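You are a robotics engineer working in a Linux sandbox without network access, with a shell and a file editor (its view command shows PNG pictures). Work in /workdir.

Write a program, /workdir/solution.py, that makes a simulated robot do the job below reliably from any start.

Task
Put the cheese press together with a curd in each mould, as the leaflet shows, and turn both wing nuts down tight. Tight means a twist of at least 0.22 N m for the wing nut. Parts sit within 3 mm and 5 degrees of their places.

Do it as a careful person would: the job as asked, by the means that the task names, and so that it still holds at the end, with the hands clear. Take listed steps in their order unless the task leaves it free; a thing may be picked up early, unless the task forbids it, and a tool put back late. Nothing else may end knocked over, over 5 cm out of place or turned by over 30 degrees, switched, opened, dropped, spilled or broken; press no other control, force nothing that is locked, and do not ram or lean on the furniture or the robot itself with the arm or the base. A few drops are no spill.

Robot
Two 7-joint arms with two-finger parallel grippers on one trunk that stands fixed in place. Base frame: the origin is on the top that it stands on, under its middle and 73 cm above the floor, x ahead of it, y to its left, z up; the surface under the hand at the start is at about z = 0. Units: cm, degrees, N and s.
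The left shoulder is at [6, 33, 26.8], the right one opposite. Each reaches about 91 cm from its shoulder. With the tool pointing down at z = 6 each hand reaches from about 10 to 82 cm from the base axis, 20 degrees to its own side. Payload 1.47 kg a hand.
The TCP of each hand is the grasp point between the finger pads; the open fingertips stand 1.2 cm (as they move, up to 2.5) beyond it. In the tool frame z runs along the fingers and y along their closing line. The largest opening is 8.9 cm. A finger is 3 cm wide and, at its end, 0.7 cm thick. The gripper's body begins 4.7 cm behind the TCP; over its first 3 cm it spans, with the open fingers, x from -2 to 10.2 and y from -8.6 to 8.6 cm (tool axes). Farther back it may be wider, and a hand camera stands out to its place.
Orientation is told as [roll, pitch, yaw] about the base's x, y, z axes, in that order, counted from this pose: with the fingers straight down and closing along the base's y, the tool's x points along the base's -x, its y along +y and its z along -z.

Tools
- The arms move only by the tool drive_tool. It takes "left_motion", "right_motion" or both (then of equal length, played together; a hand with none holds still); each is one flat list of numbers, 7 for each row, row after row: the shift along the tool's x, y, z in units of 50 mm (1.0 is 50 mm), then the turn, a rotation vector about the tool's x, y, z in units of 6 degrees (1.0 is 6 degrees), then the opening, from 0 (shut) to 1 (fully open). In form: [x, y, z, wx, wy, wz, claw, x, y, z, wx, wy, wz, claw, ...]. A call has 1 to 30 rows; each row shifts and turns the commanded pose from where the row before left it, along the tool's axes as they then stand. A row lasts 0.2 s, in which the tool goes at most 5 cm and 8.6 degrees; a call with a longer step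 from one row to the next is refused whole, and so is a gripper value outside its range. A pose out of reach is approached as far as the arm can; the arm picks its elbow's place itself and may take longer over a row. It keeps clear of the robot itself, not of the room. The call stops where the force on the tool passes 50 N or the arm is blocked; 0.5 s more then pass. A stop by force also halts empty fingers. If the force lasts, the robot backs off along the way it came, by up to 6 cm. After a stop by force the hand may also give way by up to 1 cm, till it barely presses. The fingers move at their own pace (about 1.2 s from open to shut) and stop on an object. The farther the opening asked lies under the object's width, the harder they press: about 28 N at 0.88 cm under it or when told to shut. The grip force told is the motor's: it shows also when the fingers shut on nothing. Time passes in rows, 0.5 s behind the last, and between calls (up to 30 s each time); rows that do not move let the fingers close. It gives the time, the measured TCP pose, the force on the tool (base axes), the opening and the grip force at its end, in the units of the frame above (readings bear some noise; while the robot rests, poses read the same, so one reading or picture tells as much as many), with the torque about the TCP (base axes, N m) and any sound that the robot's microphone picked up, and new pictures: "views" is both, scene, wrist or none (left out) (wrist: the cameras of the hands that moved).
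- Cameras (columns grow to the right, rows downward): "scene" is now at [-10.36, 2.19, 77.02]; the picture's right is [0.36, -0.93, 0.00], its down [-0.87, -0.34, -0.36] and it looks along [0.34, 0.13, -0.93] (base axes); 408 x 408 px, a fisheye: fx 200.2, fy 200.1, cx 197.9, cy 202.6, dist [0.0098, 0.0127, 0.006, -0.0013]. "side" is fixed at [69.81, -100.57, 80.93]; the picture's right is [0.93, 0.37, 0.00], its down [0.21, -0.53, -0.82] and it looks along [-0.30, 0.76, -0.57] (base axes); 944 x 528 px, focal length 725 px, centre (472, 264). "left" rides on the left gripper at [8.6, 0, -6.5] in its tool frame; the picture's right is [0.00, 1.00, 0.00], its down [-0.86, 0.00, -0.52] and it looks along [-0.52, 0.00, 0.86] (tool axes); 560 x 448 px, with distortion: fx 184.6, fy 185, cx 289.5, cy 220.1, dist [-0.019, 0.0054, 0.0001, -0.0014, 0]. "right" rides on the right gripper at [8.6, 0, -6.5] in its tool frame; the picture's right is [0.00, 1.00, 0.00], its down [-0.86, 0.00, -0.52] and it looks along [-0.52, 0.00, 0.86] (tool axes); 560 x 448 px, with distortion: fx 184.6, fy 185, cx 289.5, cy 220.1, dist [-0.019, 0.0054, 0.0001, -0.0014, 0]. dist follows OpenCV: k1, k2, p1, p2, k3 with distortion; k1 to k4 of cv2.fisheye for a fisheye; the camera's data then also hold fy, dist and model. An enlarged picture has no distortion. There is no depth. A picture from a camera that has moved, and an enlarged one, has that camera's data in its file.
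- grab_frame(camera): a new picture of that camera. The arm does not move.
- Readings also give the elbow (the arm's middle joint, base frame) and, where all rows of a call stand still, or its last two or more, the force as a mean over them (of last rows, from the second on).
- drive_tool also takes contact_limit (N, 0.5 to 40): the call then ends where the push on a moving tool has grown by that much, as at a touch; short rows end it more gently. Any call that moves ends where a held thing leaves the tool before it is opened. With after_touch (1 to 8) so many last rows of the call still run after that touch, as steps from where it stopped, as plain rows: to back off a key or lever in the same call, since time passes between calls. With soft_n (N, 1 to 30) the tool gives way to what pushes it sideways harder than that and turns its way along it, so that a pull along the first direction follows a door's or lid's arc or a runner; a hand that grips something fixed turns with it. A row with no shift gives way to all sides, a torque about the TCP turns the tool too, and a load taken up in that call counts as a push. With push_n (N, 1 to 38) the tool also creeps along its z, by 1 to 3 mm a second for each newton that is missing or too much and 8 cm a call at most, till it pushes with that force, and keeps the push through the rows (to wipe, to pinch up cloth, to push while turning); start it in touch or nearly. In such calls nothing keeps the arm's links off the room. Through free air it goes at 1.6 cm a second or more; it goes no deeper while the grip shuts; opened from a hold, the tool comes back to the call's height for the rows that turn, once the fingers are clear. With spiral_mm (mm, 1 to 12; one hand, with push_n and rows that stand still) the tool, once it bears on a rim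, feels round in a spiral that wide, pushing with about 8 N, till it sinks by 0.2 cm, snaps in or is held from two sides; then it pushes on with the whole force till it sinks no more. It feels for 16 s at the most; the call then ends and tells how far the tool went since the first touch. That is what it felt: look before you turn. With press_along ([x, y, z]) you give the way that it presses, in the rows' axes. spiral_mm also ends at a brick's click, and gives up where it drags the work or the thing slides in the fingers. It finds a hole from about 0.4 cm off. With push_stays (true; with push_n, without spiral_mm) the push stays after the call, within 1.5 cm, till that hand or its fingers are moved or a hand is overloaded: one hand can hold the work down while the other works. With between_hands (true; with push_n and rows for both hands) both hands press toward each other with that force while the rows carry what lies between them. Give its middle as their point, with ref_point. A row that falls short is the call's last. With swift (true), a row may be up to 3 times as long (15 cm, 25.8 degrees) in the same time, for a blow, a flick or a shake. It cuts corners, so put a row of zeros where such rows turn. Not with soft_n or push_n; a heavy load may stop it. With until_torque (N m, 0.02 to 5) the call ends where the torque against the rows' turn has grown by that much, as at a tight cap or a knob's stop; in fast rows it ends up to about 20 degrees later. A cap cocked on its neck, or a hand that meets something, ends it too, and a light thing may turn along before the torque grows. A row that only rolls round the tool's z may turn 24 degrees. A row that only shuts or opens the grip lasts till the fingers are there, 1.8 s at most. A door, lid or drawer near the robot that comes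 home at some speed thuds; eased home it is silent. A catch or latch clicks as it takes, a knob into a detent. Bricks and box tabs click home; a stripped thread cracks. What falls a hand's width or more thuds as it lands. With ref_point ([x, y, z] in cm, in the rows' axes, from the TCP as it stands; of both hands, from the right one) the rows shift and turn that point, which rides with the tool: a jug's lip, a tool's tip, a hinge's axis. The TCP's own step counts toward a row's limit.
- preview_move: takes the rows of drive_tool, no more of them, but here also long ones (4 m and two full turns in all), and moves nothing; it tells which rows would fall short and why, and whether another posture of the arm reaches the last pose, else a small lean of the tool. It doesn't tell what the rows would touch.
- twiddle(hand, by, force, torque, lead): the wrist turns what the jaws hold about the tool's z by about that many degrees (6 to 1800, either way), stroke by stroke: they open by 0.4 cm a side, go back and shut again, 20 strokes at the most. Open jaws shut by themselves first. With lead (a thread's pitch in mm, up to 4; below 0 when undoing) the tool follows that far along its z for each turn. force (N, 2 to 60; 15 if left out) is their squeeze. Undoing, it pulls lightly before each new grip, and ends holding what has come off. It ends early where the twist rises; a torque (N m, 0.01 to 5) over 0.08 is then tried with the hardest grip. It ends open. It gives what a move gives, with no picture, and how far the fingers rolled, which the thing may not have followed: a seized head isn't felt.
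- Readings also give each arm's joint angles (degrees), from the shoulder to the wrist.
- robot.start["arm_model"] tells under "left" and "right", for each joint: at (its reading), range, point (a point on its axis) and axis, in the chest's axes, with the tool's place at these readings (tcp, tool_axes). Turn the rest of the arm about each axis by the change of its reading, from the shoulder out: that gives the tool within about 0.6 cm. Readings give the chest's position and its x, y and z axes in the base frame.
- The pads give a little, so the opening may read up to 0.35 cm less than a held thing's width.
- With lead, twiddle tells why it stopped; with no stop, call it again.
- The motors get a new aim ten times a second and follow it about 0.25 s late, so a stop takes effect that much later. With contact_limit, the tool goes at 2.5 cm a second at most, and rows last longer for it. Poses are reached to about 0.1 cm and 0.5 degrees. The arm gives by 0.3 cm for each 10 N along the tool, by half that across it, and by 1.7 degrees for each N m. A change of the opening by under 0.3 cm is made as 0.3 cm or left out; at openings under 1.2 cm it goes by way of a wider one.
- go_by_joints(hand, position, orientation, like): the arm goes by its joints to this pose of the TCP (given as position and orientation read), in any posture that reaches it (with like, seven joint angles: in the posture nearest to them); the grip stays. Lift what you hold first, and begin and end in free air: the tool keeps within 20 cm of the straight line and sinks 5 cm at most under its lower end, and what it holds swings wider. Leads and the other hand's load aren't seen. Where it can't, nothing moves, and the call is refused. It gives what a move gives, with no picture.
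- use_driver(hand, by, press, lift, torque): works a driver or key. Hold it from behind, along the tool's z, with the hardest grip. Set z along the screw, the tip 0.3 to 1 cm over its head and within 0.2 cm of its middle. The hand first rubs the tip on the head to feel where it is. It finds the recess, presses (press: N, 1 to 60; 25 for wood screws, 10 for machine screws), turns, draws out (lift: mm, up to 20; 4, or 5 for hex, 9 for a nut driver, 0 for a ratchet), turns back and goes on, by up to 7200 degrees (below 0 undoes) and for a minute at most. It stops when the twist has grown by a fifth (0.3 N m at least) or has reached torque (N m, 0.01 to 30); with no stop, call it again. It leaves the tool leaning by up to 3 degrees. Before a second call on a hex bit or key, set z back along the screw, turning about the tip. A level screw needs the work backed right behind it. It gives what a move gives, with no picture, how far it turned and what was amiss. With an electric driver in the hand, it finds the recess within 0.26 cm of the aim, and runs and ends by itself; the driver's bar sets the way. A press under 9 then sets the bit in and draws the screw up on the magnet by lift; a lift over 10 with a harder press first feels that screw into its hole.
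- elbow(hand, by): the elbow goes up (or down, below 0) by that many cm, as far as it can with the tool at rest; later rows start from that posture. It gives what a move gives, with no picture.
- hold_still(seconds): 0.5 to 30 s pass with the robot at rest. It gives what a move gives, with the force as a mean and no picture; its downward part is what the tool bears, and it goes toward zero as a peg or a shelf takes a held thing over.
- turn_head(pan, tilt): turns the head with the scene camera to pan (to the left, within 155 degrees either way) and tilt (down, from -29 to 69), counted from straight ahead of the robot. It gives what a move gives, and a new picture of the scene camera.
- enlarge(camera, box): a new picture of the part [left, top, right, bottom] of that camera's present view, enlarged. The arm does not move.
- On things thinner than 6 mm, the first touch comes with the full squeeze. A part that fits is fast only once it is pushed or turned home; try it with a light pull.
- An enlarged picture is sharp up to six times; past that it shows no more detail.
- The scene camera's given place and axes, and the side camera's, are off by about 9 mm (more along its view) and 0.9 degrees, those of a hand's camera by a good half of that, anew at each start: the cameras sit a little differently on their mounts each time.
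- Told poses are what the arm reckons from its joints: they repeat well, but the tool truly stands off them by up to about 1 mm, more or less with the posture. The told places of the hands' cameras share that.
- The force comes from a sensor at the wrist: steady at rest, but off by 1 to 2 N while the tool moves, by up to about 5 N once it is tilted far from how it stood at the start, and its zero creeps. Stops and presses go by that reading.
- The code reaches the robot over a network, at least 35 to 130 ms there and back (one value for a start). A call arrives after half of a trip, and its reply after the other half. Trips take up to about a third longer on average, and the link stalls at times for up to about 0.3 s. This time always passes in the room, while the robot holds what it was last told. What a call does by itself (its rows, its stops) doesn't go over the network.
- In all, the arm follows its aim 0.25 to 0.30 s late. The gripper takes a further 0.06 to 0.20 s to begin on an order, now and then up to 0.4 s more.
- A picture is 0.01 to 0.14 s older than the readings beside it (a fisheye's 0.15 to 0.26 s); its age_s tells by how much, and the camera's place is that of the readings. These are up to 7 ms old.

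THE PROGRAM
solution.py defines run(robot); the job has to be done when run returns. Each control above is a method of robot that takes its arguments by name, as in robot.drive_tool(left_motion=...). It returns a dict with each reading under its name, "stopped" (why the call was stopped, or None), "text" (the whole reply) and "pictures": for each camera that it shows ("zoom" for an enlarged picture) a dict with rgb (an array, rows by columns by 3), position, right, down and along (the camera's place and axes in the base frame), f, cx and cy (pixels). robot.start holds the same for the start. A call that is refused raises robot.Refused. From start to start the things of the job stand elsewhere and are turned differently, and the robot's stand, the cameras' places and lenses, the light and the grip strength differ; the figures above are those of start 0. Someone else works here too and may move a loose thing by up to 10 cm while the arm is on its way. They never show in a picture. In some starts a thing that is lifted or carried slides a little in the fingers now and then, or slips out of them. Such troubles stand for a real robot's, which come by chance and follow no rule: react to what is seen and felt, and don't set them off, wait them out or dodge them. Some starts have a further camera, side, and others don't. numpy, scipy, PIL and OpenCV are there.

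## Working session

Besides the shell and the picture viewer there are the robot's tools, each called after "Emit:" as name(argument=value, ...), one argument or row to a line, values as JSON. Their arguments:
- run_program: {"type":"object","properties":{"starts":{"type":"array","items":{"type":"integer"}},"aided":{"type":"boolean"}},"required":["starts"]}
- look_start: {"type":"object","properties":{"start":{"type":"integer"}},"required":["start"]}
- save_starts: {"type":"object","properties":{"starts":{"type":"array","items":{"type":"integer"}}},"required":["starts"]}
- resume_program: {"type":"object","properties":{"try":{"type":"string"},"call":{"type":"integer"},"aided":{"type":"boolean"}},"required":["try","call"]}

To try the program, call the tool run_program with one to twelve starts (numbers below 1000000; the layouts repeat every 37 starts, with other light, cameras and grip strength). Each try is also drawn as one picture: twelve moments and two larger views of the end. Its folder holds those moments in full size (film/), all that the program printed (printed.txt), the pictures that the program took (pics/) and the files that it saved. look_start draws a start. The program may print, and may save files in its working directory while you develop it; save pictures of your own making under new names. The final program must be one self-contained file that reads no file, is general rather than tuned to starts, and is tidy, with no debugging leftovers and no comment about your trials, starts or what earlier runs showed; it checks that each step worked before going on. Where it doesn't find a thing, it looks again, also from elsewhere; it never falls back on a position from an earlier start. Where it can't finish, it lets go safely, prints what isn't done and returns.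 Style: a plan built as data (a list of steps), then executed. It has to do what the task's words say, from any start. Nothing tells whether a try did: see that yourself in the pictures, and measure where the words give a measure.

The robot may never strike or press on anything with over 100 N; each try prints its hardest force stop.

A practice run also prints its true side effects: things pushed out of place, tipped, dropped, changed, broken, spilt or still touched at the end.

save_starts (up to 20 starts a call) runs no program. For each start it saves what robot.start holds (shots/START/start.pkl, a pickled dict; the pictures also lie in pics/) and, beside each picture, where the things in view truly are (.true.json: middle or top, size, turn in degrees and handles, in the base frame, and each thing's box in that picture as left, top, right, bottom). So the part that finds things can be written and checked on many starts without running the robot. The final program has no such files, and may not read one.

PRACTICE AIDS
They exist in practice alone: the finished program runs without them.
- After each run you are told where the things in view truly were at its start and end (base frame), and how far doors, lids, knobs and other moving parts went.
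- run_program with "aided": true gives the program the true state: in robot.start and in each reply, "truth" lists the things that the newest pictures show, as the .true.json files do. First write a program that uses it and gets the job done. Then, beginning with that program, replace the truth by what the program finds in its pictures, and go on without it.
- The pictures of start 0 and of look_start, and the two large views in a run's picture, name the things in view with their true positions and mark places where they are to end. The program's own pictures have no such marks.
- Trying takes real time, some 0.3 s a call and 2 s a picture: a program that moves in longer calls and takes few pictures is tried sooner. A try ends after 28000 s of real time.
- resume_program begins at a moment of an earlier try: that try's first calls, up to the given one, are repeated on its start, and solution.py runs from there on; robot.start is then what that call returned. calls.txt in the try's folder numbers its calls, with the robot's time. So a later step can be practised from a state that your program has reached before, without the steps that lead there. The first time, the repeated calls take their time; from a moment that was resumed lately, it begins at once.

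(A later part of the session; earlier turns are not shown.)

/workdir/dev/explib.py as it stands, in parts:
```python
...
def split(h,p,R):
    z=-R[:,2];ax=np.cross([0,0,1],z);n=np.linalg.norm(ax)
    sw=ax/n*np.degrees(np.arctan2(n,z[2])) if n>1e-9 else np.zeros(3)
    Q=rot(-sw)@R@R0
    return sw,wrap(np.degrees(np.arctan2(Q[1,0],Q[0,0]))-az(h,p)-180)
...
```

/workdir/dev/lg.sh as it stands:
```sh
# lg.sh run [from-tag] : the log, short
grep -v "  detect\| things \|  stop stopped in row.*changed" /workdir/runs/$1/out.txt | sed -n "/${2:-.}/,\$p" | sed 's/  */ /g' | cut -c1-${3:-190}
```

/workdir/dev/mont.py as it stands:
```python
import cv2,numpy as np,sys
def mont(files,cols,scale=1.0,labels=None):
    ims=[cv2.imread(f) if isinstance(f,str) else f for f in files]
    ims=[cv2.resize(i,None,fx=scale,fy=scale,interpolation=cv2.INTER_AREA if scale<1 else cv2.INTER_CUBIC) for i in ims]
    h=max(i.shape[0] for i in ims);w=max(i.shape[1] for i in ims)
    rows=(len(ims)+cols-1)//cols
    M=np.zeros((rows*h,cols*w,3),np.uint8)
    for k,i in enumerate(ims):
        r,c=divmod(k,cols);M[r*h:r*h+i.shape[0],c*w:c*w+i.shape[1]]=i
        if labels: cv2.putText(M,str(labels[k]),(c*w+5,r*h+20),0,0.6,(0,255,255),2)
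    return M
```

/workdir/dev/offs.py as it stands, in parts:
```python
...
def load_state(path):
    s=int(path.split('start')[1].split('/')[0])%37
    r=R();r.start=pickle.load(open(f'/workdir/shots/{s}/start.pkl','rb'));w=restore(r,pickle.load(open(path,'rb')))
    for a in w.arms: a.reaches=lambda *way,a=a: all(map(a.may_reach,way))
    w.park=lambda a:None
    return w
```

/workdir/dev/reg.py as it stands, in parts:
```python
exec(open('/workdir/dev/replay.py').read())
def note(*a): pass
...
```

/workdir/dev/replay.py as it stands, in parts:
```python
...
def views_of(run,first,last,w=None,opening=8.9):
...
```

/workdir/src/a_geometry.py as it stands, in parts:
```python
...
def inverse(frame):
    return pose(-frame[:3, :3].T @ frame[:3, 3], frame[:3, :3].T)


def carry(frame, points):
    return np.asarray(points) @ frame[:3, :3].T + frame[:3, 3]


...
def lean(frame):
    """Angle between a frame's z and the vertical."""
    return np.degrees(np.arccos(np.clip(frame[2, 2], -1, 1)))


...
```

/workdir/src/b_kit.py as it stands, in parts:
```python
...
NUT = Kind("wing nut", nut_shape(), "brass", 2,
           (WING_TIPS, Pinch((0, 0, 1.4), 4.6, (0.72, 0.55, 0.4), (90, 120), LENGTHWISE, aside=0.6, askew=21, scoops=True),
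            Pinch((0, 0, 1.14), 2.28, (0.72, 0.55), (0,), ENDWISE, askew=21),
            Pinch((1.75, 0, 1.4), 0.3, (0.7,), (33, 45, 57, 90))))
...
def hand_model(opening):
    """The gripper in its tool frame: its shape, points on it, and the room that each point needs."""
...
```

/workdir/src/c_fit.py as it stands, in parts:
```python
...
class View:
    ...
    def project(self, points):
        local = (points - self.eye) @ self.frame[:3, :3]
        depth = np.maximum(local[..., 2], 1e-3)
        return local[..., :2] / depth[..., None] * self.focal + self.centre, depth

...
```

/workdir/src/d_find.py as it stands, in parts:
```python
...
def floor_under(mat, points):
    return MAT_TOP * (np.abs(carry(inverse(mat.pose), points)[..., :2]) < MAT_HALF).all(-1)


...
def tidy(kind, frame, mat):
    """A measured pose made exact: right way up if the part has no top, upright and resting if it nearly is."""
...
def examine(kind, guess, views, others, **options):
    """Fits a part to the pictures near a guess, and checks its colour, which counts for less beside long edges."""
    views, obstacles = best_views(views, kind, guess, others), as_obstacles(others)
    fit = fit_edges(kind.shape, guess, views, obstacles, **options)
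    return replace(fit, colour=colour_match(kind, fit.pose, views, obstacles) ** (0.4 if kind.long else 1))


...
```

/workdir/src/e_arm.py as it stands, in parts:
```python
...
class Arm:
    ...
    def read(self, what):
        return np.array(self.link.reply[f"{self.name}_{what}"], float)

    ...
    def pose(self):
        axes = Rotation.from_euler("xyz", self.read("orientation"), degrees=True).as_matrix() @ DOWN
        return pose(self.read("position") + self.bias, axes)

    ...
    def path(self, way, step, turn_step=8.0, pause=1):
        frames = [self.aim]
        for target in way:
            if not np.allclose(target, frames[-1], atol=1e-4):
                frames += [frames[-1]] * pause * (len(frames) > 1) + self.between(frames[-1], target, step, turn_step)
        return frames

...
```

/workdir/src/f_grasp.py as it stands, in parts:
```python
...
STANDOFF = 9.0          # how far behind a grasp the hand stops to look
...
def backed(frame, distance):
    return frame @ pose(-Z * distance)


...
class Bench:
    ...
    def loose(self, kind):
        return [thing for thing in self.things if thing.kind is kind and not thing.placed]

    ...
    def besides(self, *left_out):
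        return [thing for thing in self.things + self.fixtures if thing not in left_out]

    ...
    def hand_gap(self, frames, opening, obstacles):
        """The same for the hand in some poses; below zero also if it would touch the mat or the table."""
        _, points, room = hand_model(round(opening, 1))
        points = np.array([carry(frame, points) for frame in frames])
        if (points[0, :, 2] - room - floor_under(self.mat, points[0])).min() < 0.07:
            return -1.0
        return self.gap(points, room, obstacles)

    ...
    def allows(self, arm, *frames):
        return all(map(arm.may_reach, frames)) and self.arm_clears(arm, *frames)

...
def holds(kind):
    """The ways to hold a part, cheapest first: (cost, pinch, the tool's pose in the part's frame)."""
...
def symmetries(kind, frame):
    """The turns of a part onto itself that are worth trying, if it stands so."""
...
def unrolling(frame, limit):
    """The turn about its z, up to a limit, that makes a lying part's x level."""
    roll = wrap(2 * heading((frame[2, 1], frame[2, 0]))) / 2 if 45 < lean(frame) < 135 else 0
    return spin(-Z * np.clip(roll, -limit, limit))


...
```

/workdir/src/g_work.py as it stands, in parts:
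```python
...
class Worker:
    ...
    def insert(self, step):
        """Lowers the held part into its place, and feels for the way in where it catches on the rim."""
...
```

```bash
cd /workdir; sed -n 270,284p runs/044_start71/out.txt | sed 's/  */ /g' | cut -c1-250; sed -n 630,660p runs/044_start71/calls.txt | cut -c1-220; ls runs/044_start71/pics | sed -n 1,5p; cat dev/ovs.py
```

```text
 871.8 #617 ===== 18
 905.6 #633 seat wing nut 2 0.00 0.50 0
 905.6 #633 detect wing nut (0.84 n364 [ 48 -40 1] 122) (0.45 n369 [ 48 -40 0] 62) (0.43 n360 [ 48 -40 1] 35) (0.41 n376 [ 48 -41 0] 43)
 905.6 #633 things [('wing nut', [48.4, -40.5, 0.8], 122)]
 905.6 #634 nudge right [ 48.39 -40.53 0.78] [ 46.98 -38.09 3.63] [ 49.36 -42.2 3.63]
 940.2 #657 seat wing nut 2 0.00 0.50 0
 940.2 #657 detect wing nut (0.20 n173 [ 36 -40 -1] 17) (0.18 n317 [ 43 -40 1] 42) (0.17 n339 [ 41 -40 1] 34) (0.16 n318 [ 42 -40 2] 160)
 940.2 #657 detect wing nut (0.23 n145 [ 38 -40 1] 48) (0.21 n164 [ 36 -39 -2] 13) (0.17 n179 [ 37 -40 3] 153) (0.17 n202 [ 36 -40 1] 69)
 940.2 #657 detect wing nut (0.17 n326 [ 47 -40 1] 57) (0.16 n200 [ 38 -41 3] 142) (0.13 n360 [ 51 -40 1] 49) (0.13 n381 [ 48 -39 2] 180)
 940.2 #657 detect wing nut (0.32 n53 [ 67 -47 18] 25) (0.29 n76 [ 70 -49 17] 44) (0.27 n52 [ 26 -41 3] 114) (0.17 n189 [ 39 -41 4] 107)
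 940.2 #657 things []
1042.2 #736 base [-0.1 0.15 -0. 0. 0. 0. ] 0.85 976
1042.2 #736 recheck press bar True 0.78 0.84 606
1042.2 #736 recheck washer True 0.86 0.80 80
1042.2 #736 recheck washer True 0.95 0.93 151
630 901.5 s preview_move
631 904.6 s drive_tool
632 905.6 s hold_still
633 905.7 s enlarge
634 907.4 s preview_move
635 907.5 s preview_move
636 912.5 s drive_tool
637 913.8 s drive_tool
638 916.2 s drive_tool
639 920.2 s drive_tool
640 921.3 s drive_tool
641 922.9 s drive_tool
642 923.0 s preview_move
643 926.1 s drive_tool
644 927.1 s hold_still
645 927.2 s enlarge
646 927.3 s preview_move
647 930.4 s drive_tool
648 931.5 s hold_still
649 931.5 s enlarge
650 931.6 s preview_move
651 934.8 s drive_tool
652 935.9 s hold_still
653 935.9 s enlarge
654 936.0 s preview_move
655 939.1 s drive_tool
656 940.2 s hold_still
657 940.2 s enlarge
658 943.7 s preview_move
659 945.7 s drive_tool
660 945.8 s preview_move
000_left.json
000_left.png
000_right.json
000_right.png
000_scene.json
import sys,glob,cv2;sys.path.insert(0,'/workdir/dev')
from mont import mont
# usage: ovs.py cols scale run:call,call ...
cols=int(sys.argv[1]);sc=float(sys.argv[2]);F=[];L=[]
for a in sys.argv[3:]:
    r,c=a.split(':');fs=sorted(glob.glob(f'/workdir/runs/{r}/ov_*.jpg'))
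    if '-' in c: lo,hi=map(int,c.split('-'));fs=[f for f in fs if lo<=int(f[-8:-4])<=hi]
    else: fs=[f for f in fs if int(f[-8:-4]) in map(int,c.split(','))]
    F+=fs;L+=[r[:3]+'_'+r.split('start')[-1]+' '+f[-8:-4] for f in fs]
cv2.imwrite('/tmp/m.jpg',mont(F,cols,sc,L),[1,88])
```

```bash
cd /workdir; ls runs/044_start71/pics | grep png | wc -l; cat runs/044_start71/calls.txt | awk '/enlarge/{n++; if($1>=620 && $1<=660) print $1,n}'; ls runs/044_start71/pics | grep png | sed -n 130,150p | tr '\n' ' '; cat dev/mont.py
```

```text
710
621 116
625 117
629 118
633 119
645 120
649 121
653 122
657 123
1446_zoom.png 1451_zoom.png 1455_zoom.png 1459_zoom.png 1463_zoom.png 1471_zoom.png 1475_zoom.png 1479_zoom.png 1483_zoom.png 148_zoom.png 1490_zoom.png 1494_zoom.png 1498_zoom.png 1502_zoom.png 1506_zoom.png 1510_zoom.png 1515_zoom.png 1519_zoom.png 1523_zoom.png 1531_zoom.png 1535_zoom.png import cv2,numpy as np,sys
def mont(files,cols,scale=1.0,labels=None):
    ims=[cv2.imread(f) if isinstance(f,str) else f for f in files]
    ims=[cv2.resize(i,None,fx=scale,fy=scale,interpolation=cv2.INTER_AREA if scale<1 else cv2.INTER_CUBIC) for i in ims]
    h=max(i.shape[0] for i in ims);w=max(i.shape[1] for i in ims)
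    rows=(len(ims)+cols-1)//cols
    M=np.zeros((rows*h,cols*w,3),np.uint8)
    for k,i in enumerate(ims):
        r,c=divmod(k,cols);M[r*h:r*h+i.shape[0],c*w:c*w+i.shape[1]]=i
        if labels: cv2.putText(M,str(labels[k]),(c*w+5,r*h+20),0,0.6,(0,255,255),2)
    return M
```

```bash
cd /workdir; python3 - <<'E'
import sys;sys.path.insert(0,'dev')
from mont import mont
import cv2
c=[621,625,629,633,645,649,653,657]
cv2.imwrite('/tmp/m.jpg',mont([f'runs/044_start71/pics/{k}_zoom.png' for k in c],4,0.62,c))
E
```

```text
[ WARN:0@0.026] global loadsave.cpp:275 findDecoder imread_('runs/044_start71/pics/621_zoom.png'): can't open/read file: check file path/integrity
[ WARN:0@0.026] global loadsave.cpp:275 findDecoder imread_('runs/044_start71/pics/625_zoom.png'): can't open/read file: check file path/integrity
[ WARN:0@0.026] global loadsave.cpp:275 findDecoder imread_('runs/044_start71/pics/629_zoom.png'): can't open/read file: check file path/integrity
[ WARN:0@0.026] global loadsave.cpp:275 findDecoder imread_('runs/044_start71/pics/633_zoom.png'): can't open/read file: check file path/integrity
[ WARN:0@0.026] global loadsave.cpp:275 findDecoder imread_('runs/044_start71/pics/645_zoom.png'): can't open/read file: check file path/integrity
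[ WARN:0@0.026] global loadsave.cpp:275 findDecoder imread_('runs/044_start71/pics/649_zoom.png'): can't open/read file: check file path/integrity
[ WARN:0@0.026] global loadsave.cpp:275 findDecoder imread_('runs/044_start71/pics/653_zoom.png'): can't open/read file: check file path/integrity
[ WARN:0@0.026] global loadsave.cpp:275 findDecoder imread_('runs/044_start71/pics/657_zoom.png'): can't open/read file: check file path/integrity
Traceback (most recent call last):
  File "<stdin>", line 5, in <module>
  File "/workdir/dev/mont.py", line 4, in mont
    ims=[cv2.resize(i,None,fx=scale,fy=scale,interpolation=cv2.INTER_AREA if scale<1 else cv2.INTER_CUBIC) for i in ims]
         ~~~~~~~~~~^^^^^^^^^^^^^^^^^^^^^^^^^^^^^^^^^^^^^^^^^^^^^^^^^^^^^^^^^^^^^^^^^^^^^^^^^^^^^^^^^^^^^^^
cv2.error: OpenCV(4.12.0) /io/opencv/modules/imgproc/src/resize.cpp:4208: error: (-215:Assertion failed) !ssize.empty() in function 'resize'
```

View /tmp/m.jpg

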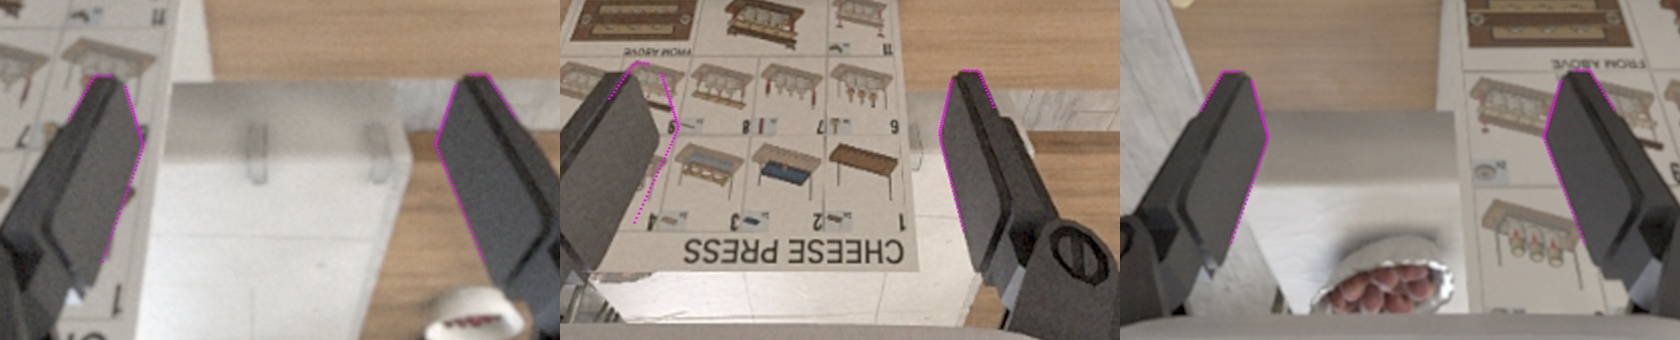

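```bash
cd /workdir; cat > dev/pics.py <<'E'
import sys,glob,cv2,re;sys.path.insert(0,'/workdir/dev')
from mont import mont
# usage: pics.py cols scale run lo hi  : the program's own pictures between two calls
def table(run):
    calls=[int(l.split()[0]) for l in open(f'/workdir/runs/{run}/calls.txt') if 'enlarge' in l]
    fs=sorted(glob.glob(f'/workdir/runs/{run}/pics/*_zoom.png'),key=lambda f:int(f.split('/')[-1].split('_')[0]))
    return dict(zip(calls,fs))
if __name__=='__main__':
    T=table(sys.argv[3]);c=[k for k in T if int(sys.argv[4])<=k<=int(sys.argv[5])]
    cv2.imwrite('/tmp/m.jpg',mont([T[k] for k in c],int(sys.argv[1]),float(sys.argv[2]),c),[1,88]);print([T[k].split('/')[-1] for k in c])
E
python3 dev/pics.py 4 0.8 044_start71 620 660
```

```text
['672_zoom.png', '676_zoom.png', '680_zoom.png', '684_zoom.png', '696_zoom.png', '700_zoom.png', '704_zoom.png', '709_zoom.png']
```

View /tmp/m.jpg

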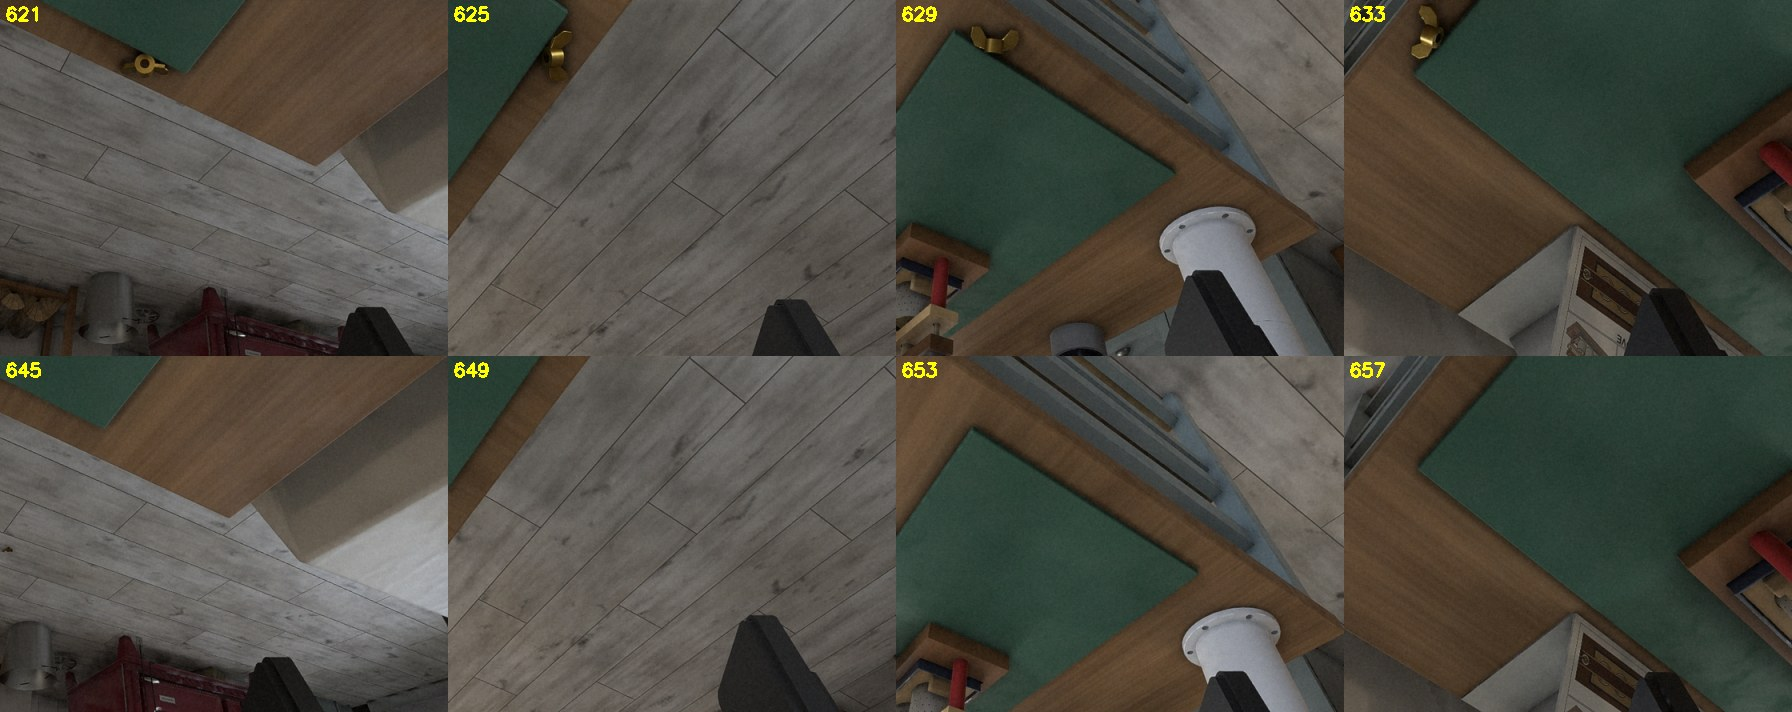

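```bash
cd /workdir; cat dev/offs.py; cat dev/replay.py; cat dev/mc.py
```

```text
import sys,glob;sys.path.insert(0,'/workdir/dev')
exec(compile(open('/workdir/solution.py').read(),'solution.py','exec'))
def note(*a): print(*[f'{x:.2f}' if isinstance(x,(float,np.floating)) else x for x in a])
class R: pass
def load_state(path):
    s=int(path.split('start')[1].split('/')[0])%37
    r=R();r.start=pickle.load(open(f'/workdir/shots/{s}/start.pkl','rb'));w=restore(r,pickle.load(open(path,'rb')))
    for a in w.arms: a.reaches=lambda *way,a=a: all(map(a.may_reach,way))
    w.park=lambda a:None
    return w
exec(open('/workdir/dev/offs.py').read())
import json,resource
def rss(): return resource.getrusage(resource.RUSAGE_SELF).ru_maxrss//1024
@functools.cache
def sides(run): return max((pickle.load(open(f,'rb')).get('sides',{}) for f in glob.glob(f'/workdir/runs/{run}/state_*.pkl')),key=len)
def views_of(run,first,last,w=None,opening=8.9):
    V=[]
    files=sorted(glob.glob(f'/workdir/runs/{run}/pics/*_zoom.json'),key=lambda f:int(f.split('/')[-1].split('_')[0]))
    for (k,cam),f in zip(sorted(sides(run).items()),files):
        if first<=k<=last:
            f=f[:-5]
            c=json.load(open(f+'.json'));c['rgb']=cv2.imread(f+'.png')[...,::-1].copy();side=1 if cam=='left' else -1
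            v=View(c,w.arms[side<0].correction if w else np.eye(4),side);v.hand=[(hand_model(opening)[0],v.tool,.12)];v.call=k;V.append(v)
    return V
def survey_of(run):
    w=load_state(f'/workdir/runs/{run}/state_00.pkl');return w,[v for v in views_of(run,0,_N[0],w) if v.focal>250]
def feats(view):
    rgb=cv2.GaussianBlur(view.rgb,(0,0),0.8).astype(np.float32);green=is_green(rgb)
    mat=np.median(rgb[green],axis=0) if green.mean()>0.01 else rgb.mean()*np.array([0.5,0.72,0.6])
    logs=np.log((rgb+4)/(mat+4));return np.stack([logs[...,0]-logs[...,1],logs[...,2]-logs[...,1],logs[...,1]],-1)
exec(open('/workdir/dev/offs.py').read())
def note(*a): pass
rng=np.random.default_rng(int(sys.argv[2]) if len(sys.argv)>2 else 0)
CL={'mould':(3,[(90,0),(180,0)]),'curd':(7,[(90,0)]),'plunger':(10,[(106.5,0)]),'spacer':(12,[(90,0)]),'washer':(16,[(0,0),(90,0)]),'guide bar':(13,[(90,0)]),'press bar':(14,[(90,0)]),'wing nut':(18,[(90,18),(122,0),(180,0)]),'mould holder':(1,[(90,0),(180,0)]),'pan':(0,[(180,0)])}
for name in sys.argv[1].split(','):
  i,poses=CL[name];step=PLAN[i+1]
  for tilt,roll in poses:
    res=[];t0=time.time()
    for k in range(10):
        run=['025_start2','025_start15','025_start1'][k%3]
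        w=load_state(f'/workdir/runs/{run}/state_{i:02d}.pkl');b=w.bench;th=b.loose(step.kind)[0]
        b.things=[t for t in b.things if t is th or t.kind is not th.kind or t.placed]
        while 1:
            p=b.mat.pose[:3,3]+[rng.uniform(-21,15),rng.uniform(-47,47),0]
            f=pose(p,turn(Z*rng.uniform(0,360))@turn(X*tilt)@turn(Z*roll))@pose(-th.kind.shape.middle)
            C=carry(f,th.kind.shape.corners);fl=floor_under(b.mat,C)
            if fl.min()!=fl.max(): continue
            f=raised(f,fl[0]-C[:,2].min())
            if b.gap(carry(f,np.r_[th.kind.shape.corners,th.kind.shape.probes[0]]),0,b.besides(th))>0.3: break
        th.pose=f;m0=th.middle-b.mat.pose[:3,3];log=''
        def shift(thing,goal):
            g=w.choose([thing],goal)
            if g:
                globals()['log']+='s' if lean(goal.pose)<45 else f'l{g.drop:.2f}_'
                sp=goal.pose@g.put;thing.pose=sp if lean(sp)>45 else levelled(sp,MAT_TOP)
                if thing.kind is NUT and 45<lean(sp): thing.pose=on_its_side(NUT,pose((*thing.middle[:2],1)),heading(sp[:3,2]),18)
            return g is not None
        def nudge(thing,goal):
            global log
            ways=sorted(pushes(b,w.arms,thing,goal),key=lambda e:e[0])
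            if ways:
                _,arm,s,e=ways[0];thing.pose=pose((e-s)[:3,3]-0.75*unit((e-s)[:3,3]))@thing.pose;log+='p'
                if thing.kind is NUT and lean(thing.pose)>170: thing.pose=on_its_side(NUT,pose((*thing.middle[:2],thing.middle[2]-1.14)),heading((e-s)[:3,3])+180,18)
            return bool(ways)
        w.shift=shift;w.nudge=nudge;w.look_afresh=lambda t:None;seat=w.seat(step);goal=Goal(seat,step.entry+HOVER,step.kind.drop,3 if step.kind is NUT else 62,final=True)
        try:
            for n in range(7):
                if w.choose([th],goal): log+=str(n);break
                w.rearrange([th],goal)
            else: log+='LOOP'
        except Trouble as t: log+=f'FAIL{n}({m0[0]:.0f},{m0[1]:.0f};{heading(f[:3,2]):.0f};gap{b.gap(carry(f,th.kind.shape.corners),0,b.besides(th)):.1f})'
        res.append(log)
    print(name,tilt,roll,' '.join(res),round(time.time()-t0),flush=True)
```

```bash
cd /workdir; cat > /tmp/t20.py <<'E'
exec(open('/workdir/dev/replay.py').read())
run='044_start71'
w=load_state(f'/workdir/runs/{run}/state_18.pkl');b=w.bench
V=views_of(run,620,634,w);nut=b.loose(NUT)[0]
f=examine(NUT,nut.pose,V,b.besides(nut),reach=0.8);print(f.trust,lean(f.pose),carry(f.pose,NUT.shape.middle),f.pose[:3,:3])
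nut.pose=tidy(NUT,f.pose,b.mat);C=carry(inverse(b.mat.pose),carry(nut.pose,NUT.shape.corners));print(b.mat.pose[:3,3],C.min(0),C.max(0),lean(nut.pose))
print(np.ptp(floor_under(b.mat,carry(nut.pose,NUT.shape.corners))))
for c,p,t in holds(NUT):
    for s in symmetries(NUT,nut.pose):
        at=nut.pose@unrolling(nut.pose,p.askew)@s@t
        if lean(at)>118:
            g=b.hand_gap([at],p.width,b.besides(nut));_,pts,room=hand_model(round(p.width,1));P=carry(at,pts)
            print(round(c,1),NUT.pinches.index(p),round(lean(at)),round(g,2),(P[:,2]-room-floor_under(b.mat,P)).min().round(2),[a.name for a in w.arms if b.allows(a,at,backed(at,STANDOFF))])
# top view of the table
g=np.stack(np.meshgrid(np.arange(-5,80,.1),np.arange(-60,-10,.1),0,indexing='ij'),-1)[:,:,0]
ims=[]
for v in V[1:]:
    im=cv2.remap(np.uint8(255*(v.rgb[...,::-1]/255)**.6),np.float32(v.project(g)[0]),None,cv2.INTER_LINEAR)
    for y in range(-60,-10,5): cv2.line(im,((y+60)*10,0),((y+60)*10,850),(0,0,255),1);cv2.putText(im,str(y),((y+60)*10+2,15),0,.5,(0,255,255))
    ims.append(im)
cv2.imwrite('/tmp/m.jpg',np.hstack(ims))
E
python3 /tmp/t20.py
```

```text
0.8361048352106405 121.96634660500308 [ 48.39 -40.53   0.83] [[ 0.87  0.25  0.42]
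 [ 0.49 -0.47 -0.74]
 [ 0.01  0.85 -0.53]]
[36.17  4.05 -0.  ] [-46.45 -14.8    0.  ] [-43.11 -10.44   2.11] 121.96634660500308
0.0
4.0 2 148 -1.0 -0.79 ['right']
4.0 2 148 -1.0 -0.79 ['right']
4.6 2 148 -1.0 -0.64 ['right']
4.6 2 148 -1.0 -0.64 ['right']
7.4 1 148 -1.0 -0.97 ['right']
7.4 1 148 -1.0 -0.97 ['right']
7.4 1 148 -1.0 -0.97 ['right']
7.4 1 148 -1.0 -0.97 ['right']
7.7 1 148 -1.0 -0.92 ['right']
7.7 1 148 -1.0 -1.08 ['right']
7.7 1 148 -1.0 -0.92 ['right']
7.7 1 148 -1.0 -1.08 ['right']
7.7 1 148 -1.0 -1.08 ['right']
7.7 1 148 -1.0 -0.92 ['right']
7.7 1 148 -1.0 -1.08 ['right']
7.7 1 148 -1.0 -0.92 ['right']
8.0 1 148 -1.0 -0.62 ['right']
8.0 1 148 -1.0 -0.62 ['right']
8.0 1 148 -1.0 -0.62 ['right']
8.0 1 148 -1.0 -0.62 ['right']
8.1 0 167 -1.0 -1.55 ['right']
8.1 0 167 -1.0 -1.55 ['right']
8.1 0 167 -1.0 -1.55 ['right']
8.1 0 167 -1.0 -1.55 ['right']
8.3 1 148 -1.0 -0.77 ['right']
8.3 1 148 -1.0 -0.94 ['right']
8.3 1 148 -1.0 -0.77 ['right']
8.3 1 148 -1.0 -0.94 ['right']
8.3 1 148 -1.0 -0.94 ['right']
8.3 1 148 -1.0 -0.77 ['right']
8.3 1 148 -1.0 -0.94 ['right']
8.3 1 148 -1.0 -0.77 ['right']
8.6 1 148 -1.0 -0.49 ['right']
8.6 1 148 -1.0 -0.49 ['right']
8.6 1 148 -1.0 -0.49 ['right']
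8.6 1 148 -1.0 -0.49 ['right']
8.7 0 167 -1.0 -1.26 ['right']
8.7 0 167 -1.0 -1.26 ['right']
8.7 0 167 -1.0 -1.26 ['right']
8.7 0 167 -1.0 -1.26 ['right']
8.9 1 148 -1.0 -0.38 ['right']
8.9 1 148 -1.0 -0.81 ['right']
8.9 1 148 -1.0 -0.38 ['right']
8.9 1 148 -1.0 -0.81 ['right']
8.9 1 148 -1.0 -0.81 ['right']
8.9 1 148 -1.0 -0.38 ['right']
8.9 1 148 -1.0 -0.81 ['right']
8.9 1 148 -1.0 -0.38 ['right']
9.2 1 178 -1.0 -1.06 ['right']
9.2 1 178 -1.0 -1.06 ['right']
9.2 1 178 -1.0 -1.06 ['right']
9.2 1 178 -1.0 -1.06 ['right']
9.5 1 178 -1.0 -1.07 ['right']
9.5 1 178 -1.0 -1.06 ['right']
9.5 1 178 -1.0 -1.07 ['right']
9.5 1 178 -1.0 -1.06 ['right']
9.5 1 178 -1.0 -1.06 ['right']
9.5 1 178 -1.0 -1.07 ['right']
9.5 1 178 -1.0 -1.06 ['right']
9.5 1 178 -1.0 -1.07 ['right']
9.8 1 178 -1.0 -0.89 ['right']
9.8 1 178 -1.0 -0.89 ['right']
9.8 1 178 -1.0 -0.89 ['right']
9.8 1 178 -1.0 -0.89 ['right']
10.1 1 178 -1.0 -0.9 ['right']
10.1 1 178 -1.0 -0.89 ['right']
10.1 1 178 -1.0 -0.9 ['right']
10.1 1 178 -1.0 -0.89 ['right']
10.1 1 178 -1.0 -0.89 ['right']
10.1 1 178 -1.0 -0.9 ['right']
10.1 1 178 -1.0 -0.89 ['right']
10.1 1 178 -1.0 -0.9 ['right']
10.4 1 178 -1.0 -0.74 ['right']
10.4 1 178 -1.0 -0.74 ['right']
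10.4 1 178 -1.0 -0.74 ['right']
10.4 1 178 -1.0 -0.74 ['right']
10.7 1 178 -1.0 -0.75 ['right']
10.7 1 178 -1.0 -0.74 ['right']
10.7 1 178 -1.0 -0.75 ['right']
10.7 1 178 -1.0 -0.74 ['right']
10.7 1 178 -1.0 -0.74 ['right']
10.7 1 178 -1.0 -0.75 ['right']
10.7 1 178 -1.0 -0.74 ['right']
10.7 1 178 -1.0 -0.75 ['right']
```

View /tmp/m.jpg

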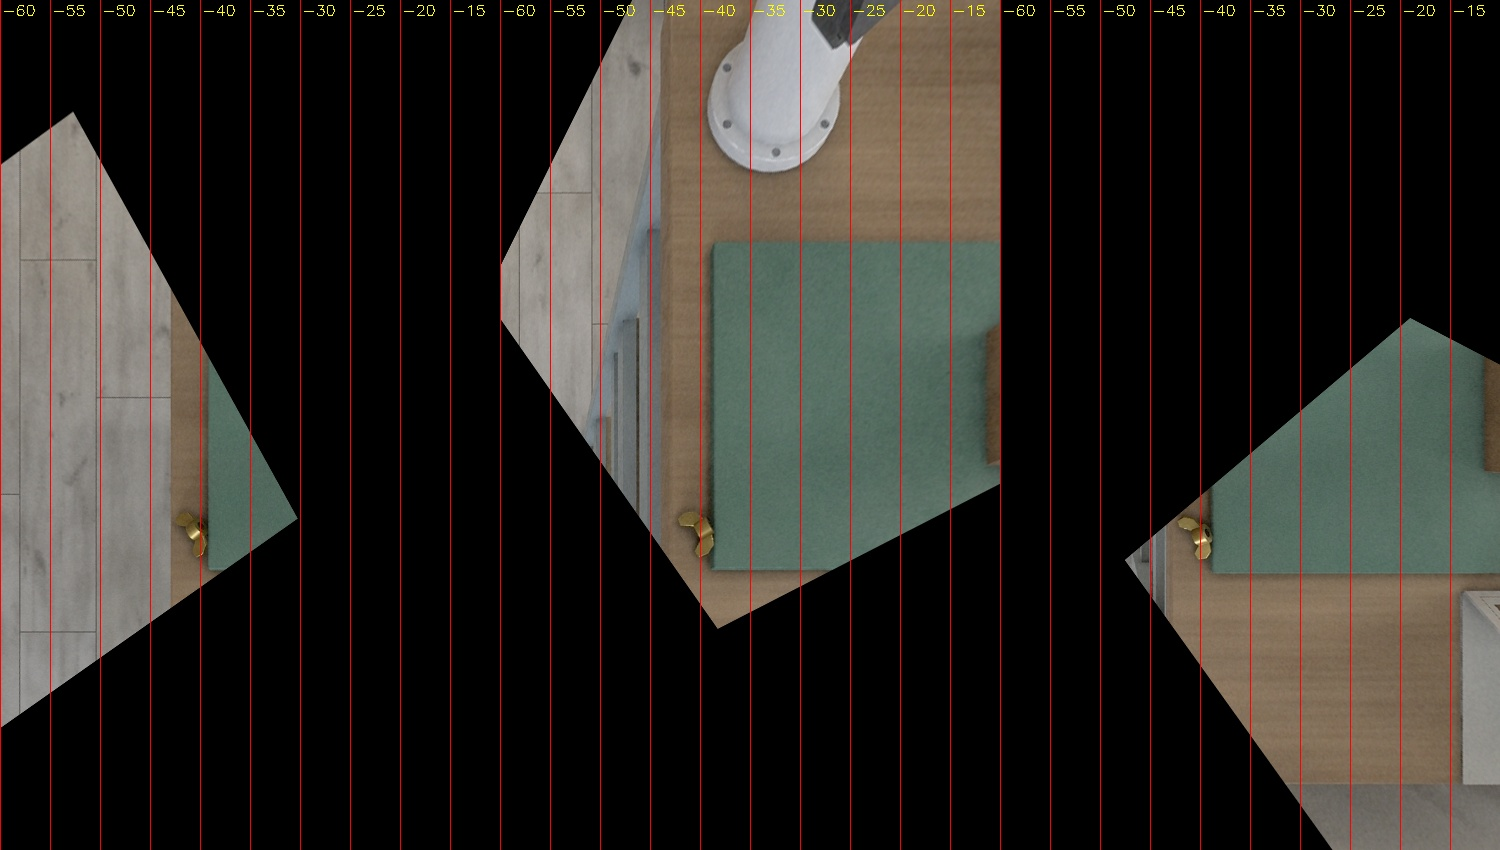

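```bash
cd /workdir; for s in 47 57; do echo == $s; grep -a "washer\|TROUBLE" runs/044_start$s/out.txt | sed 's/  */ /g' | awk '/things/{n=split($0,a,"washer"); s=$1" "$2" things:"; for(i=2;i<=n;i++) s=s substr(a[i],1,28); print s; next} {print}' | grep -v "judge\|seat\|grasp" | cut -c1-170; done; echo == 37; bash dev/lg.sh 044_start37 "===== 00" 150 | head -24; echo == 68;  bash dev/lg.sh 044_start68 "===== 10" 170 | head -16; grep -a "met \|crept" runs/044_*/out.txt | cut -c1-200
```

```text
== 47
 117.1 #89 detect washer (0.45 n187 [ 23 -30 7] 97) (0.40 n237 [ 23 -31 8] 52) (0.35 n299 [ 23 -24 8] 39) (0.35 n225 [ 23 -22 7] 70)
 117.1 #89 detect washer (0.40 n185 [ 22 -23 6] 97) (0.40 n306 [ 23 -22 9] 147) (0.37 n310 [ 23 -23 8] 30) (0.33 n272 [ 23 -24 8] 131)
 117.1 #89 detect washer (0.36 n265 [ 26 -24 8] 58) (0.34 n257 [ 26 -25 9] 121) (0.34 n256 [ 25 -24 8] 59) (0.31 n38 [ 24 -30 2] 68)
 117.1 #89 detect washer (0.43 n119 [ 27 -24 6] 99) (0.41 n87 [ 24 -29 4] 76) (0.37 n53 [ 24 -30 2] 92) (0.32 n241 [ 26 -24 8] 60)
 117.1 #89 detect washer (0.46 n123 [ 27 -23 6] 106) (0.42 n203 [ 25 -25 6] 100) (0.37 n174 [ 26 -21 7] 82) (0.33 n141 [ 27 -24 5] 60)
 302.3 #185 TROUBLE the fingers missed the mould 
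 322.3 #202 detect washer (0.46 n72 [ 25 -26 5] 75) (0.43 n171 [ 27 -26 7] 130) (0.42 n71 [ 26 -25 5] 101) (0.41 n28 [ 28 -25 3] 80)
 322.3 #202 detect washer (0.45 n71 [ 26 -25 6] 101) (0.41 n80 [ 25 -25 5] 79) (0.39 n32 [ 27 -26 3] 103) (0.34 n180 [ 26 -25 7] 48)
 322.3 #202 detect washer (0.50 n107 [ 28 -27 6] 98) (0.41 n121 [ 30 -25 6] 70) (0.37 n117 [ 25 -25 6] 115) (0.37 n70 [ 25 -26 4] 66)
 322.3 #202 detect washer (0.47 n140 [ 29 -25 7] 103) (0.41 n175 [ 27 -22 9] 115) (0.35 n195 [ 29 -23 9] 139) (0.33 n179 [ 28 -22 9] 64)
 322.3 #202 detect washer (0.42 n198 [ 28 -22 9] 122) (0.40 n207 [ 27 -23 9] 53) (0.33 n167 [ 29 -23 8] 66) (0.33 n173 [ 28 -22 9] 114)
 797.5 #531 TROUBLE no washer is to be seen 
 817.4 #548 detect washer (0.79 n37 [ 49 -36 17] 130) (0.52 n80 [ 46 -37 14] 48) (0.46 n112 [ 52 -33 21] 127) (0.30 n114 [ 44 -38 14] 73)
 817.4 #548 detect washer (0.57 n61 [ 45 -38 14] 133) (0.50 n24 [ 49 -37 15] 50) (0.48 n103 [ 51 -32 21] 127) (0.26 n138 [ 52 -32 23] 172)
817.4 #548 things:', [48.9, -35.7, 16.7], 50),', [44.9, -37.7, 14.0], 47)]
 831.4 #557 refit washer [ 0.06 -0.08 0.02 1.27 2.18 1.15] 0.24 0.04 57
 831.4 #557 TROUBLE the washer is no longer where it was 
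 851.5 #574 recheck washer False 0.21 0.28 194
 851.5 #574 detect washer (0.41 n75 [ 63 -39 23] 65) (0.34 n151 [ 33 -50 2] 78) (0.34 n147 [ 50 -55 20] 77) (0.33 n52 [ 64 -39 23] 85)
 851.5 #574 detect washer (0.48 n84 [ 61 -40 21] 116) (0.40 n113 [ 59 -39 22] 89) (0.32 n152 [ 33 -50 2] 78) (0.30 n114 [ 57 -39 22] 118)
 851.5 #574 detect washer (0.53 n85 [ 59 -39 22] 64) (0.40 n122 [ 32 -50 1] 80) (0.33 n88 [ 60 -39 23] 67) (0.31 n145 [ 51 -56 23] 21)
 851.5 #574 detect washer (0.35 n152 [ 33 -50 2] 78) (0.32 n89 [ 29 -50 2] 110) (0.30 n153 [ 34 -50 2] 88) (0.30 n170 [ 52 -55 19] 113)
 851.5 #574 detect washer (0.35 n152 [ 33 -50 2] 78) (0.33 n158 [ 49 -54 20] 108) (0.33 n150 [ 33 -50 2] 102) (0.31 n85 [ 23 -60 17] 173)
851.5 #574 things:', [59.2, -39.1, 22.4], 64)]
 957.1 #653 detect washer (0.76 n267 [48 33 2] 177) (0.76 n265 [48 33 2] 177) (0.75 n266 [48 33 2] 177) (0.74 n265 [48 33 2] 3)
957.1 #653 things:', [59.2, -39.1, 22.4], 64),', [48.0, 32.6, 2.1], 0)]
 985.9 #665 refit washer [-0.05 -0.03 -0.01 -0. 0. -0. ] 0.91 0.96 56
1033.2 #694 refit washer [ 0.04 0. -0.04 -2.67 -5.44 1.45] 0.23 0.04 57
1033.2 #694 TROUBLE the washer is no longer where it was 
1052.7 #711 detect washer (0.43 n122 [ 83 -29 16] 94) (0.41 n73 [ 81 -28 18] 49) (0.27 n157 [ 73 -44 1] 85) (0.27 n170 [ 58 -50 23] 25)
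1052.7 #711 detect washer (0.36 n152 [ 72 -38 24] 166) (0.25 n165 [ 57 -50 23] 157) (0.25 n194 [ 58 -50 22] 34) (0.21 n165 [ 58 -49 23] 89)
1052.7 #711 detect washer (0.47 n103 [ 44 -48 4] 91) (0.35 n127 [ 71 -40 23] 67) (0.34 n128 [ 71 -40 23] 114) (0.29 n158 [ 68 -48 1] 90)
1052.7 #711 detect washer (0.36 n149 [ 72 -38 24] 24) (0.30 n180 [ 65 -49 5] 116) (0.18 n163 [ 52 -47 1] 90) (0.18 n164 [ 67 -48 1] 89)
1162.1 #791 recheck washer True 0.97 0.96 195
1162.1 #791 detect washer (0.78 n218 [48 38 2] 3) (0.77 n218 [48 38 2] 177) (0.77 n218 [48 38 2] 3) (0.77 n219 [48 38 2] 3)
1162.1 #791 things:', [48.0, 38.1, 2.1], 0)]
1186.7 #803 refit washer [ 0.07 0.05 -0.01 0. -0. -0. ] 0.89 0.95 56
1276.0 #862 recheck washer True 0.98 0.96 75
1365.0 #926 recheck washer True 0.94 0.79 78
1423.0 #965 recheck washer True 0.92 0.81 77
== 57
 109.2 #89 detect washer (0.82 n297 [43 48 2] 179) (0.81 n297 [43 48 2] 1) (0.37 n225 [11 -2 6] 107) (0.33 n128 [10 1 5] 94)
 109.2 #89 detect washer (0.38 n216 [11 -2 6] 76) (0.35 n212 [9 0 5] 81) (0.34 n204 [10 0 5] 98) (0.32 n213 [10 0 7] 54)
 109.2 #89 detect washer (0.50 n36 [13 -2 1] 83) (0.43 n46 [14 0 0] 14) (0.29 n302 [13 -2 8] 121) (0.26 n50 [13 -2 1] 91)
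 109.2 #89 detect washer (0.40 n51 [13 -2 3] 88) (0.39 n68 [11 -2 2] 90) (0.33 n274 [12 -2 7] 119) (0.31 n310 [13 -1 7] 31)
 109.2 #89 detect washer (0.44 n85 [13 -2 4] 85) (0.43 n112 [14 0 5] 105) (0.39 n108 [13 -2 5] 95) (0.27 n48 [15 1 3] 87)
109.2 #89 things:', [42.9, 47.9, 2.1], 0)]
 490.5 #328 TROUBLE the fingers missed the plunger 
 510.8 #345 detect washer (0.47 n49 [ 43 -38 0] 128) (0.45 n53 [ 43 -38 0] 52) (0.30 n141 [ 26 -27 23] 21) (0.27 n156 [ 28 -20 23] 39)
 510.8 #345 detect washer (0.51 n59 [ 44 -37 1] 52) (0.50 n47 [ 43 -38 0] 127) (0.48 n48 [ 47 -38 0] 126) (0.30 n138 [ 26 -27 23] 23)
 510.8 #345 detect washer (0.46 n55 [ 43 -38 0] 128) (0.29 n138 [ 22 -27 23] 8) (0.28 n159 [ 27 -20 23] 161) (0.27 n154 [ 28 -20 23] 38)
 510.8 #345 detect washer (0.49 n57 [ 46 -38 0] 53) (0.48 n57 [ 45 -38 0] 127) (0.29 n123 [ 23 -29 24] 174) (0.27 n151 [ 23 -28 22] 75)
510.8 #345 things:', [42.9, 47.9, 2.1], 0), ('
 785.3 #544 refit washer [-0.1 -0.08 -0.02 -0. 0. -0. ] 0.89 0.97 56
 813.1 #565 TROUBLE no washer is to be seen 
 833.8 #582 detect washer (0.80 n243 [43 42 2] 2) (0.80 n241 [43 42 2] 177) (0.80 n241 [43 42 2] 3) (0.80 n242 [43 42 2] 1)
833.8 #582 things:', [42.9, 42.4, 2.1], 0)]
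 844.8 #591 refit washer [ 0.08 0.1 -0.02 0. -0. 0. ] 0.92 0.95 56
 940.3 #653 recheck washer True 0.95 0.95 58
1081.5 #756 recheck washer True 0.94 0.87 45
== 37
 106.2 #89 ===== 00
 146.7 #94 grasp left pan 0.84 [24.87 3.31 4.1 -0. 0. 86.61] [ 44.78 -40.2 6.2 0. -0. 130.23] [ 0. -4.85 3.1 ] 2.10 0.00
 152.0 #98 refit base [-0.16 -0.1 -0.02 -0. -0. -0.1 ] 0.96 0.98 248
 157.3 #102 refit pan [-0.02 -0.02 -0.08 0. 0. 0.05] 0.92 1.00 180
 163.9 #105 gripped False 0.29 25.1 [-0.4 -0.1 0.2] [-0.09 -0.02 -0.01]
 167.3 #109 hold [-0.18 -0.02 0.02 -4.19 40.25 -0.65] 0.66 0.91 18 0.0 22.0
 167.3 #109 TROUBLE the pan is not as it should be between the fingers 
 167.3 #109 ===== t109
 169.5 #111 stop stopped in row 1 (left hand): the held thing left the tool; the comman
 190.3 #127 recheck mould holder False 0.93 0.98 574
 190.3 #127 recheck washer False 0.85 0.89 117
 190.3 #127 seat the pan 0.37 0.29 184
 190.3 #128 grasp left pan 1.10 [25.03 3.27 4.1 -0. 0. 86.76] [ 44.96 -40.28 6.2 0. -0. 130.21] [ 0. -4.85 3.1 ] 2.10 0.00
 196.7 #132 refit base [-0.01 0.02 -0.02 0. -0. 0.01] 0.96 0.99 243
 201.8 #136 refit pan [-0. -0.01 -0.06 0. -0. -0.02] 0.96 1.00 179
 208.4 #139 gripped False 0.29 25.0 [-0.2 -0.8 0.5] [-0.04 0.01 0.03]
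 211.8 #143 hold [-0.06 0.01 0.01 -0.93 -0.16 -0.06] 0.91 0.99 134 0.29 25.3
 217.9 #147 hold [-0.03 -0.02 0.01 -1.09 0.23 0.15] 0.90 0.99 135 0.29 25.4
 217.9 #147 refit base [-0. -0.02 -0. -0. 0. 0.01] 0.97 0.93 35
 222.2 #149 lower True -0.02 [ 0.2 -0.6 1. ] [ 0.17 0. -0.01]
 227.4 #154 judge pan [-0.11 0.08 -0.04 0.03 0. 0.01] 0.92 1.00 181
 227.4 #154 judge pan [-0.13 0.06 -0.11 -0.16 0.18 -0.04] 0.96 0.99 181
 227.4 #154 ===== 01
 227.4 #155 grasp left mould holder 3.15 [33.11 8.25 3.79 -0. -0. -8.4 ] [ 39.08 -40.92 6.29 0. -0. 40.87] [0. 3.35 2.79] 3.10 0.00
== 68
 531.4 #362 ===== 10
 531.4 #363 grasp right plunger 2.89 [ 51. -15.64 7.36 -0.02 26.09 15.68] [ 31.12 19.17 15.1 0. -0. -19.46] [0. 0. 7.] 3.40 0.00
 531.4 #363 TROUBLE the right hand has no free way 
 531.4 #363 ===== t363
 533.8 #365 grasp right plunger 4.24 [ 50.27 -15.88 7.51 0. -3.91 15.91] [ 30.63 20.23 14.9 -15.13 -25.9 -50.53] [-2.75 0. 6.26] 3.40 0.00
 539.9 #369 refit plunger [ 0.03 -0.06 -0.04 -0.37 0.31 -0.39] 0.88 0.98 56
 546.5 #372 gripped False 1.55 22.9 [-1. -0.1 0.4] [-0.01 -0.15 0. ]
 550.0 #376 hold [ 0.12 -0.01 0.05 -0.19 -0.43 -0.23] 0.87 0.98 38 1.55 23.9
 554.4 #380 hold [ 0.02 -0.01 0.03 -0.02 1.29 -0.02] 0.79 0.94 39 1.55 23.6
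 554.4 #380 refit mould [-0.02 -0.05 0. 0. -0. -0. ] 0.95 0.85 24
 559.2 #382 lower False -0.27 [-0.5 -0.3 2.7] [-0.03 -0.12 0.03]
 560.3 #384 refit base [ 0.11 0.08 0.08 -0. 0. -0.03] 0.89 0.79 178
 560.3 #384 refit plunger [-0.02 -0.02 0. -0. 0. 0. ] 0.79 0.60 21
 560.3 #384 centre [-0.06 0.04 -0. ]
 565.3 #389 refit mould [-0.04 0.01 0.01 0. -0. -0. ] 0.98 0.85 66
 565.3 #389 judge plunger [-0.05 -0.09 -0. 0. 0.01 0. ] 0.88 0.98 41
```

```bash
cd /workdir; cat dev/reg.py; for d in runs/03[248]_start* runs/04[24]_start*; do python3 - $d <<'E'
import sys,re
t=open(sys.argv[1]+'/out.txt',errors='ignore').read().split('===== 00')[0]
l=[x for x in t.split('\n') if ' things ' in x]
if l:
    l=l[-1];c={k:l.count("('"+k+"'") for k in('pan','mould holder','guide bar','press bar','mould','curd','plunger','spacer','wing nut','washer')}
    m={k:n-v for (k,v),n in zip(c.items(),(1,1,1,1,3,3,3,2,2,2)) if v!=n}
    if m: print(sys.argv[1],m)
E
done
```

```text
exec(open('/workdir/dev/replay.py').read())
def note(*a): pass
LOG=[]
def DEBUG(kind,rated,g): pass
for run in sys.argv[1:]:
    t=time.time();w,V=survey_of(run);b=w.bench;old=[x for x in b.things if x.kind is not BASE]
    b.things=[w.built['base']];w.update(V,b.mat.pose[:3,3]-4*X,(30,57))
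    new=[x for x in b.things if x.kind is not BASE];out=[]
    for x in new:
        m=[o for o in old if o.kind is x.kind and np.linalg.norm(o.middle-x.middle)<0.4 and abs(lean(o.pose)-lean(x.pose))<10]
        if not m: out.append(('NEW',x.kind.name,x.middle.round(1).tolist(),round(lean(x.pose))))
        else: old.remove(m[0])
    tr=sorted((round(examine(x.kind,x.pose,V,b.besides(x),reach=0.4).trust,2),x.kind.name) for x in new)[:3]
    print(run,len(V),len(new),out,[('LOST',o.kind.name,o.middle.round(1).tolist(),round(lean(o.pose))) for o in old],tr,round(time.time()-t),flush=True)
runs/032_start29 {'pan': 1, 'mould holder': 1, 'guide bar': 1, 'press bar': 1, 'mould': 3, 'curd': 3, 'plunger': 3, 'spacer': 2, 'wing nut': 2, 'washer': 2}
runs/032_start6 {'pan': 1, 'mould holder': 1, 'guide bar': 1, 'press bar': 1, 'mould': 3, 'curd': 3, 'plunger': 3, 'spacer': 2, 'wing nut': 2, 'washer': 2}
runs/034_start6 {'wing nut': 1}
runs/042_start34 {'curd': 1}
runs/044_start47 {'washer': 2}
runs/044_start57 {'washer': 1}
```

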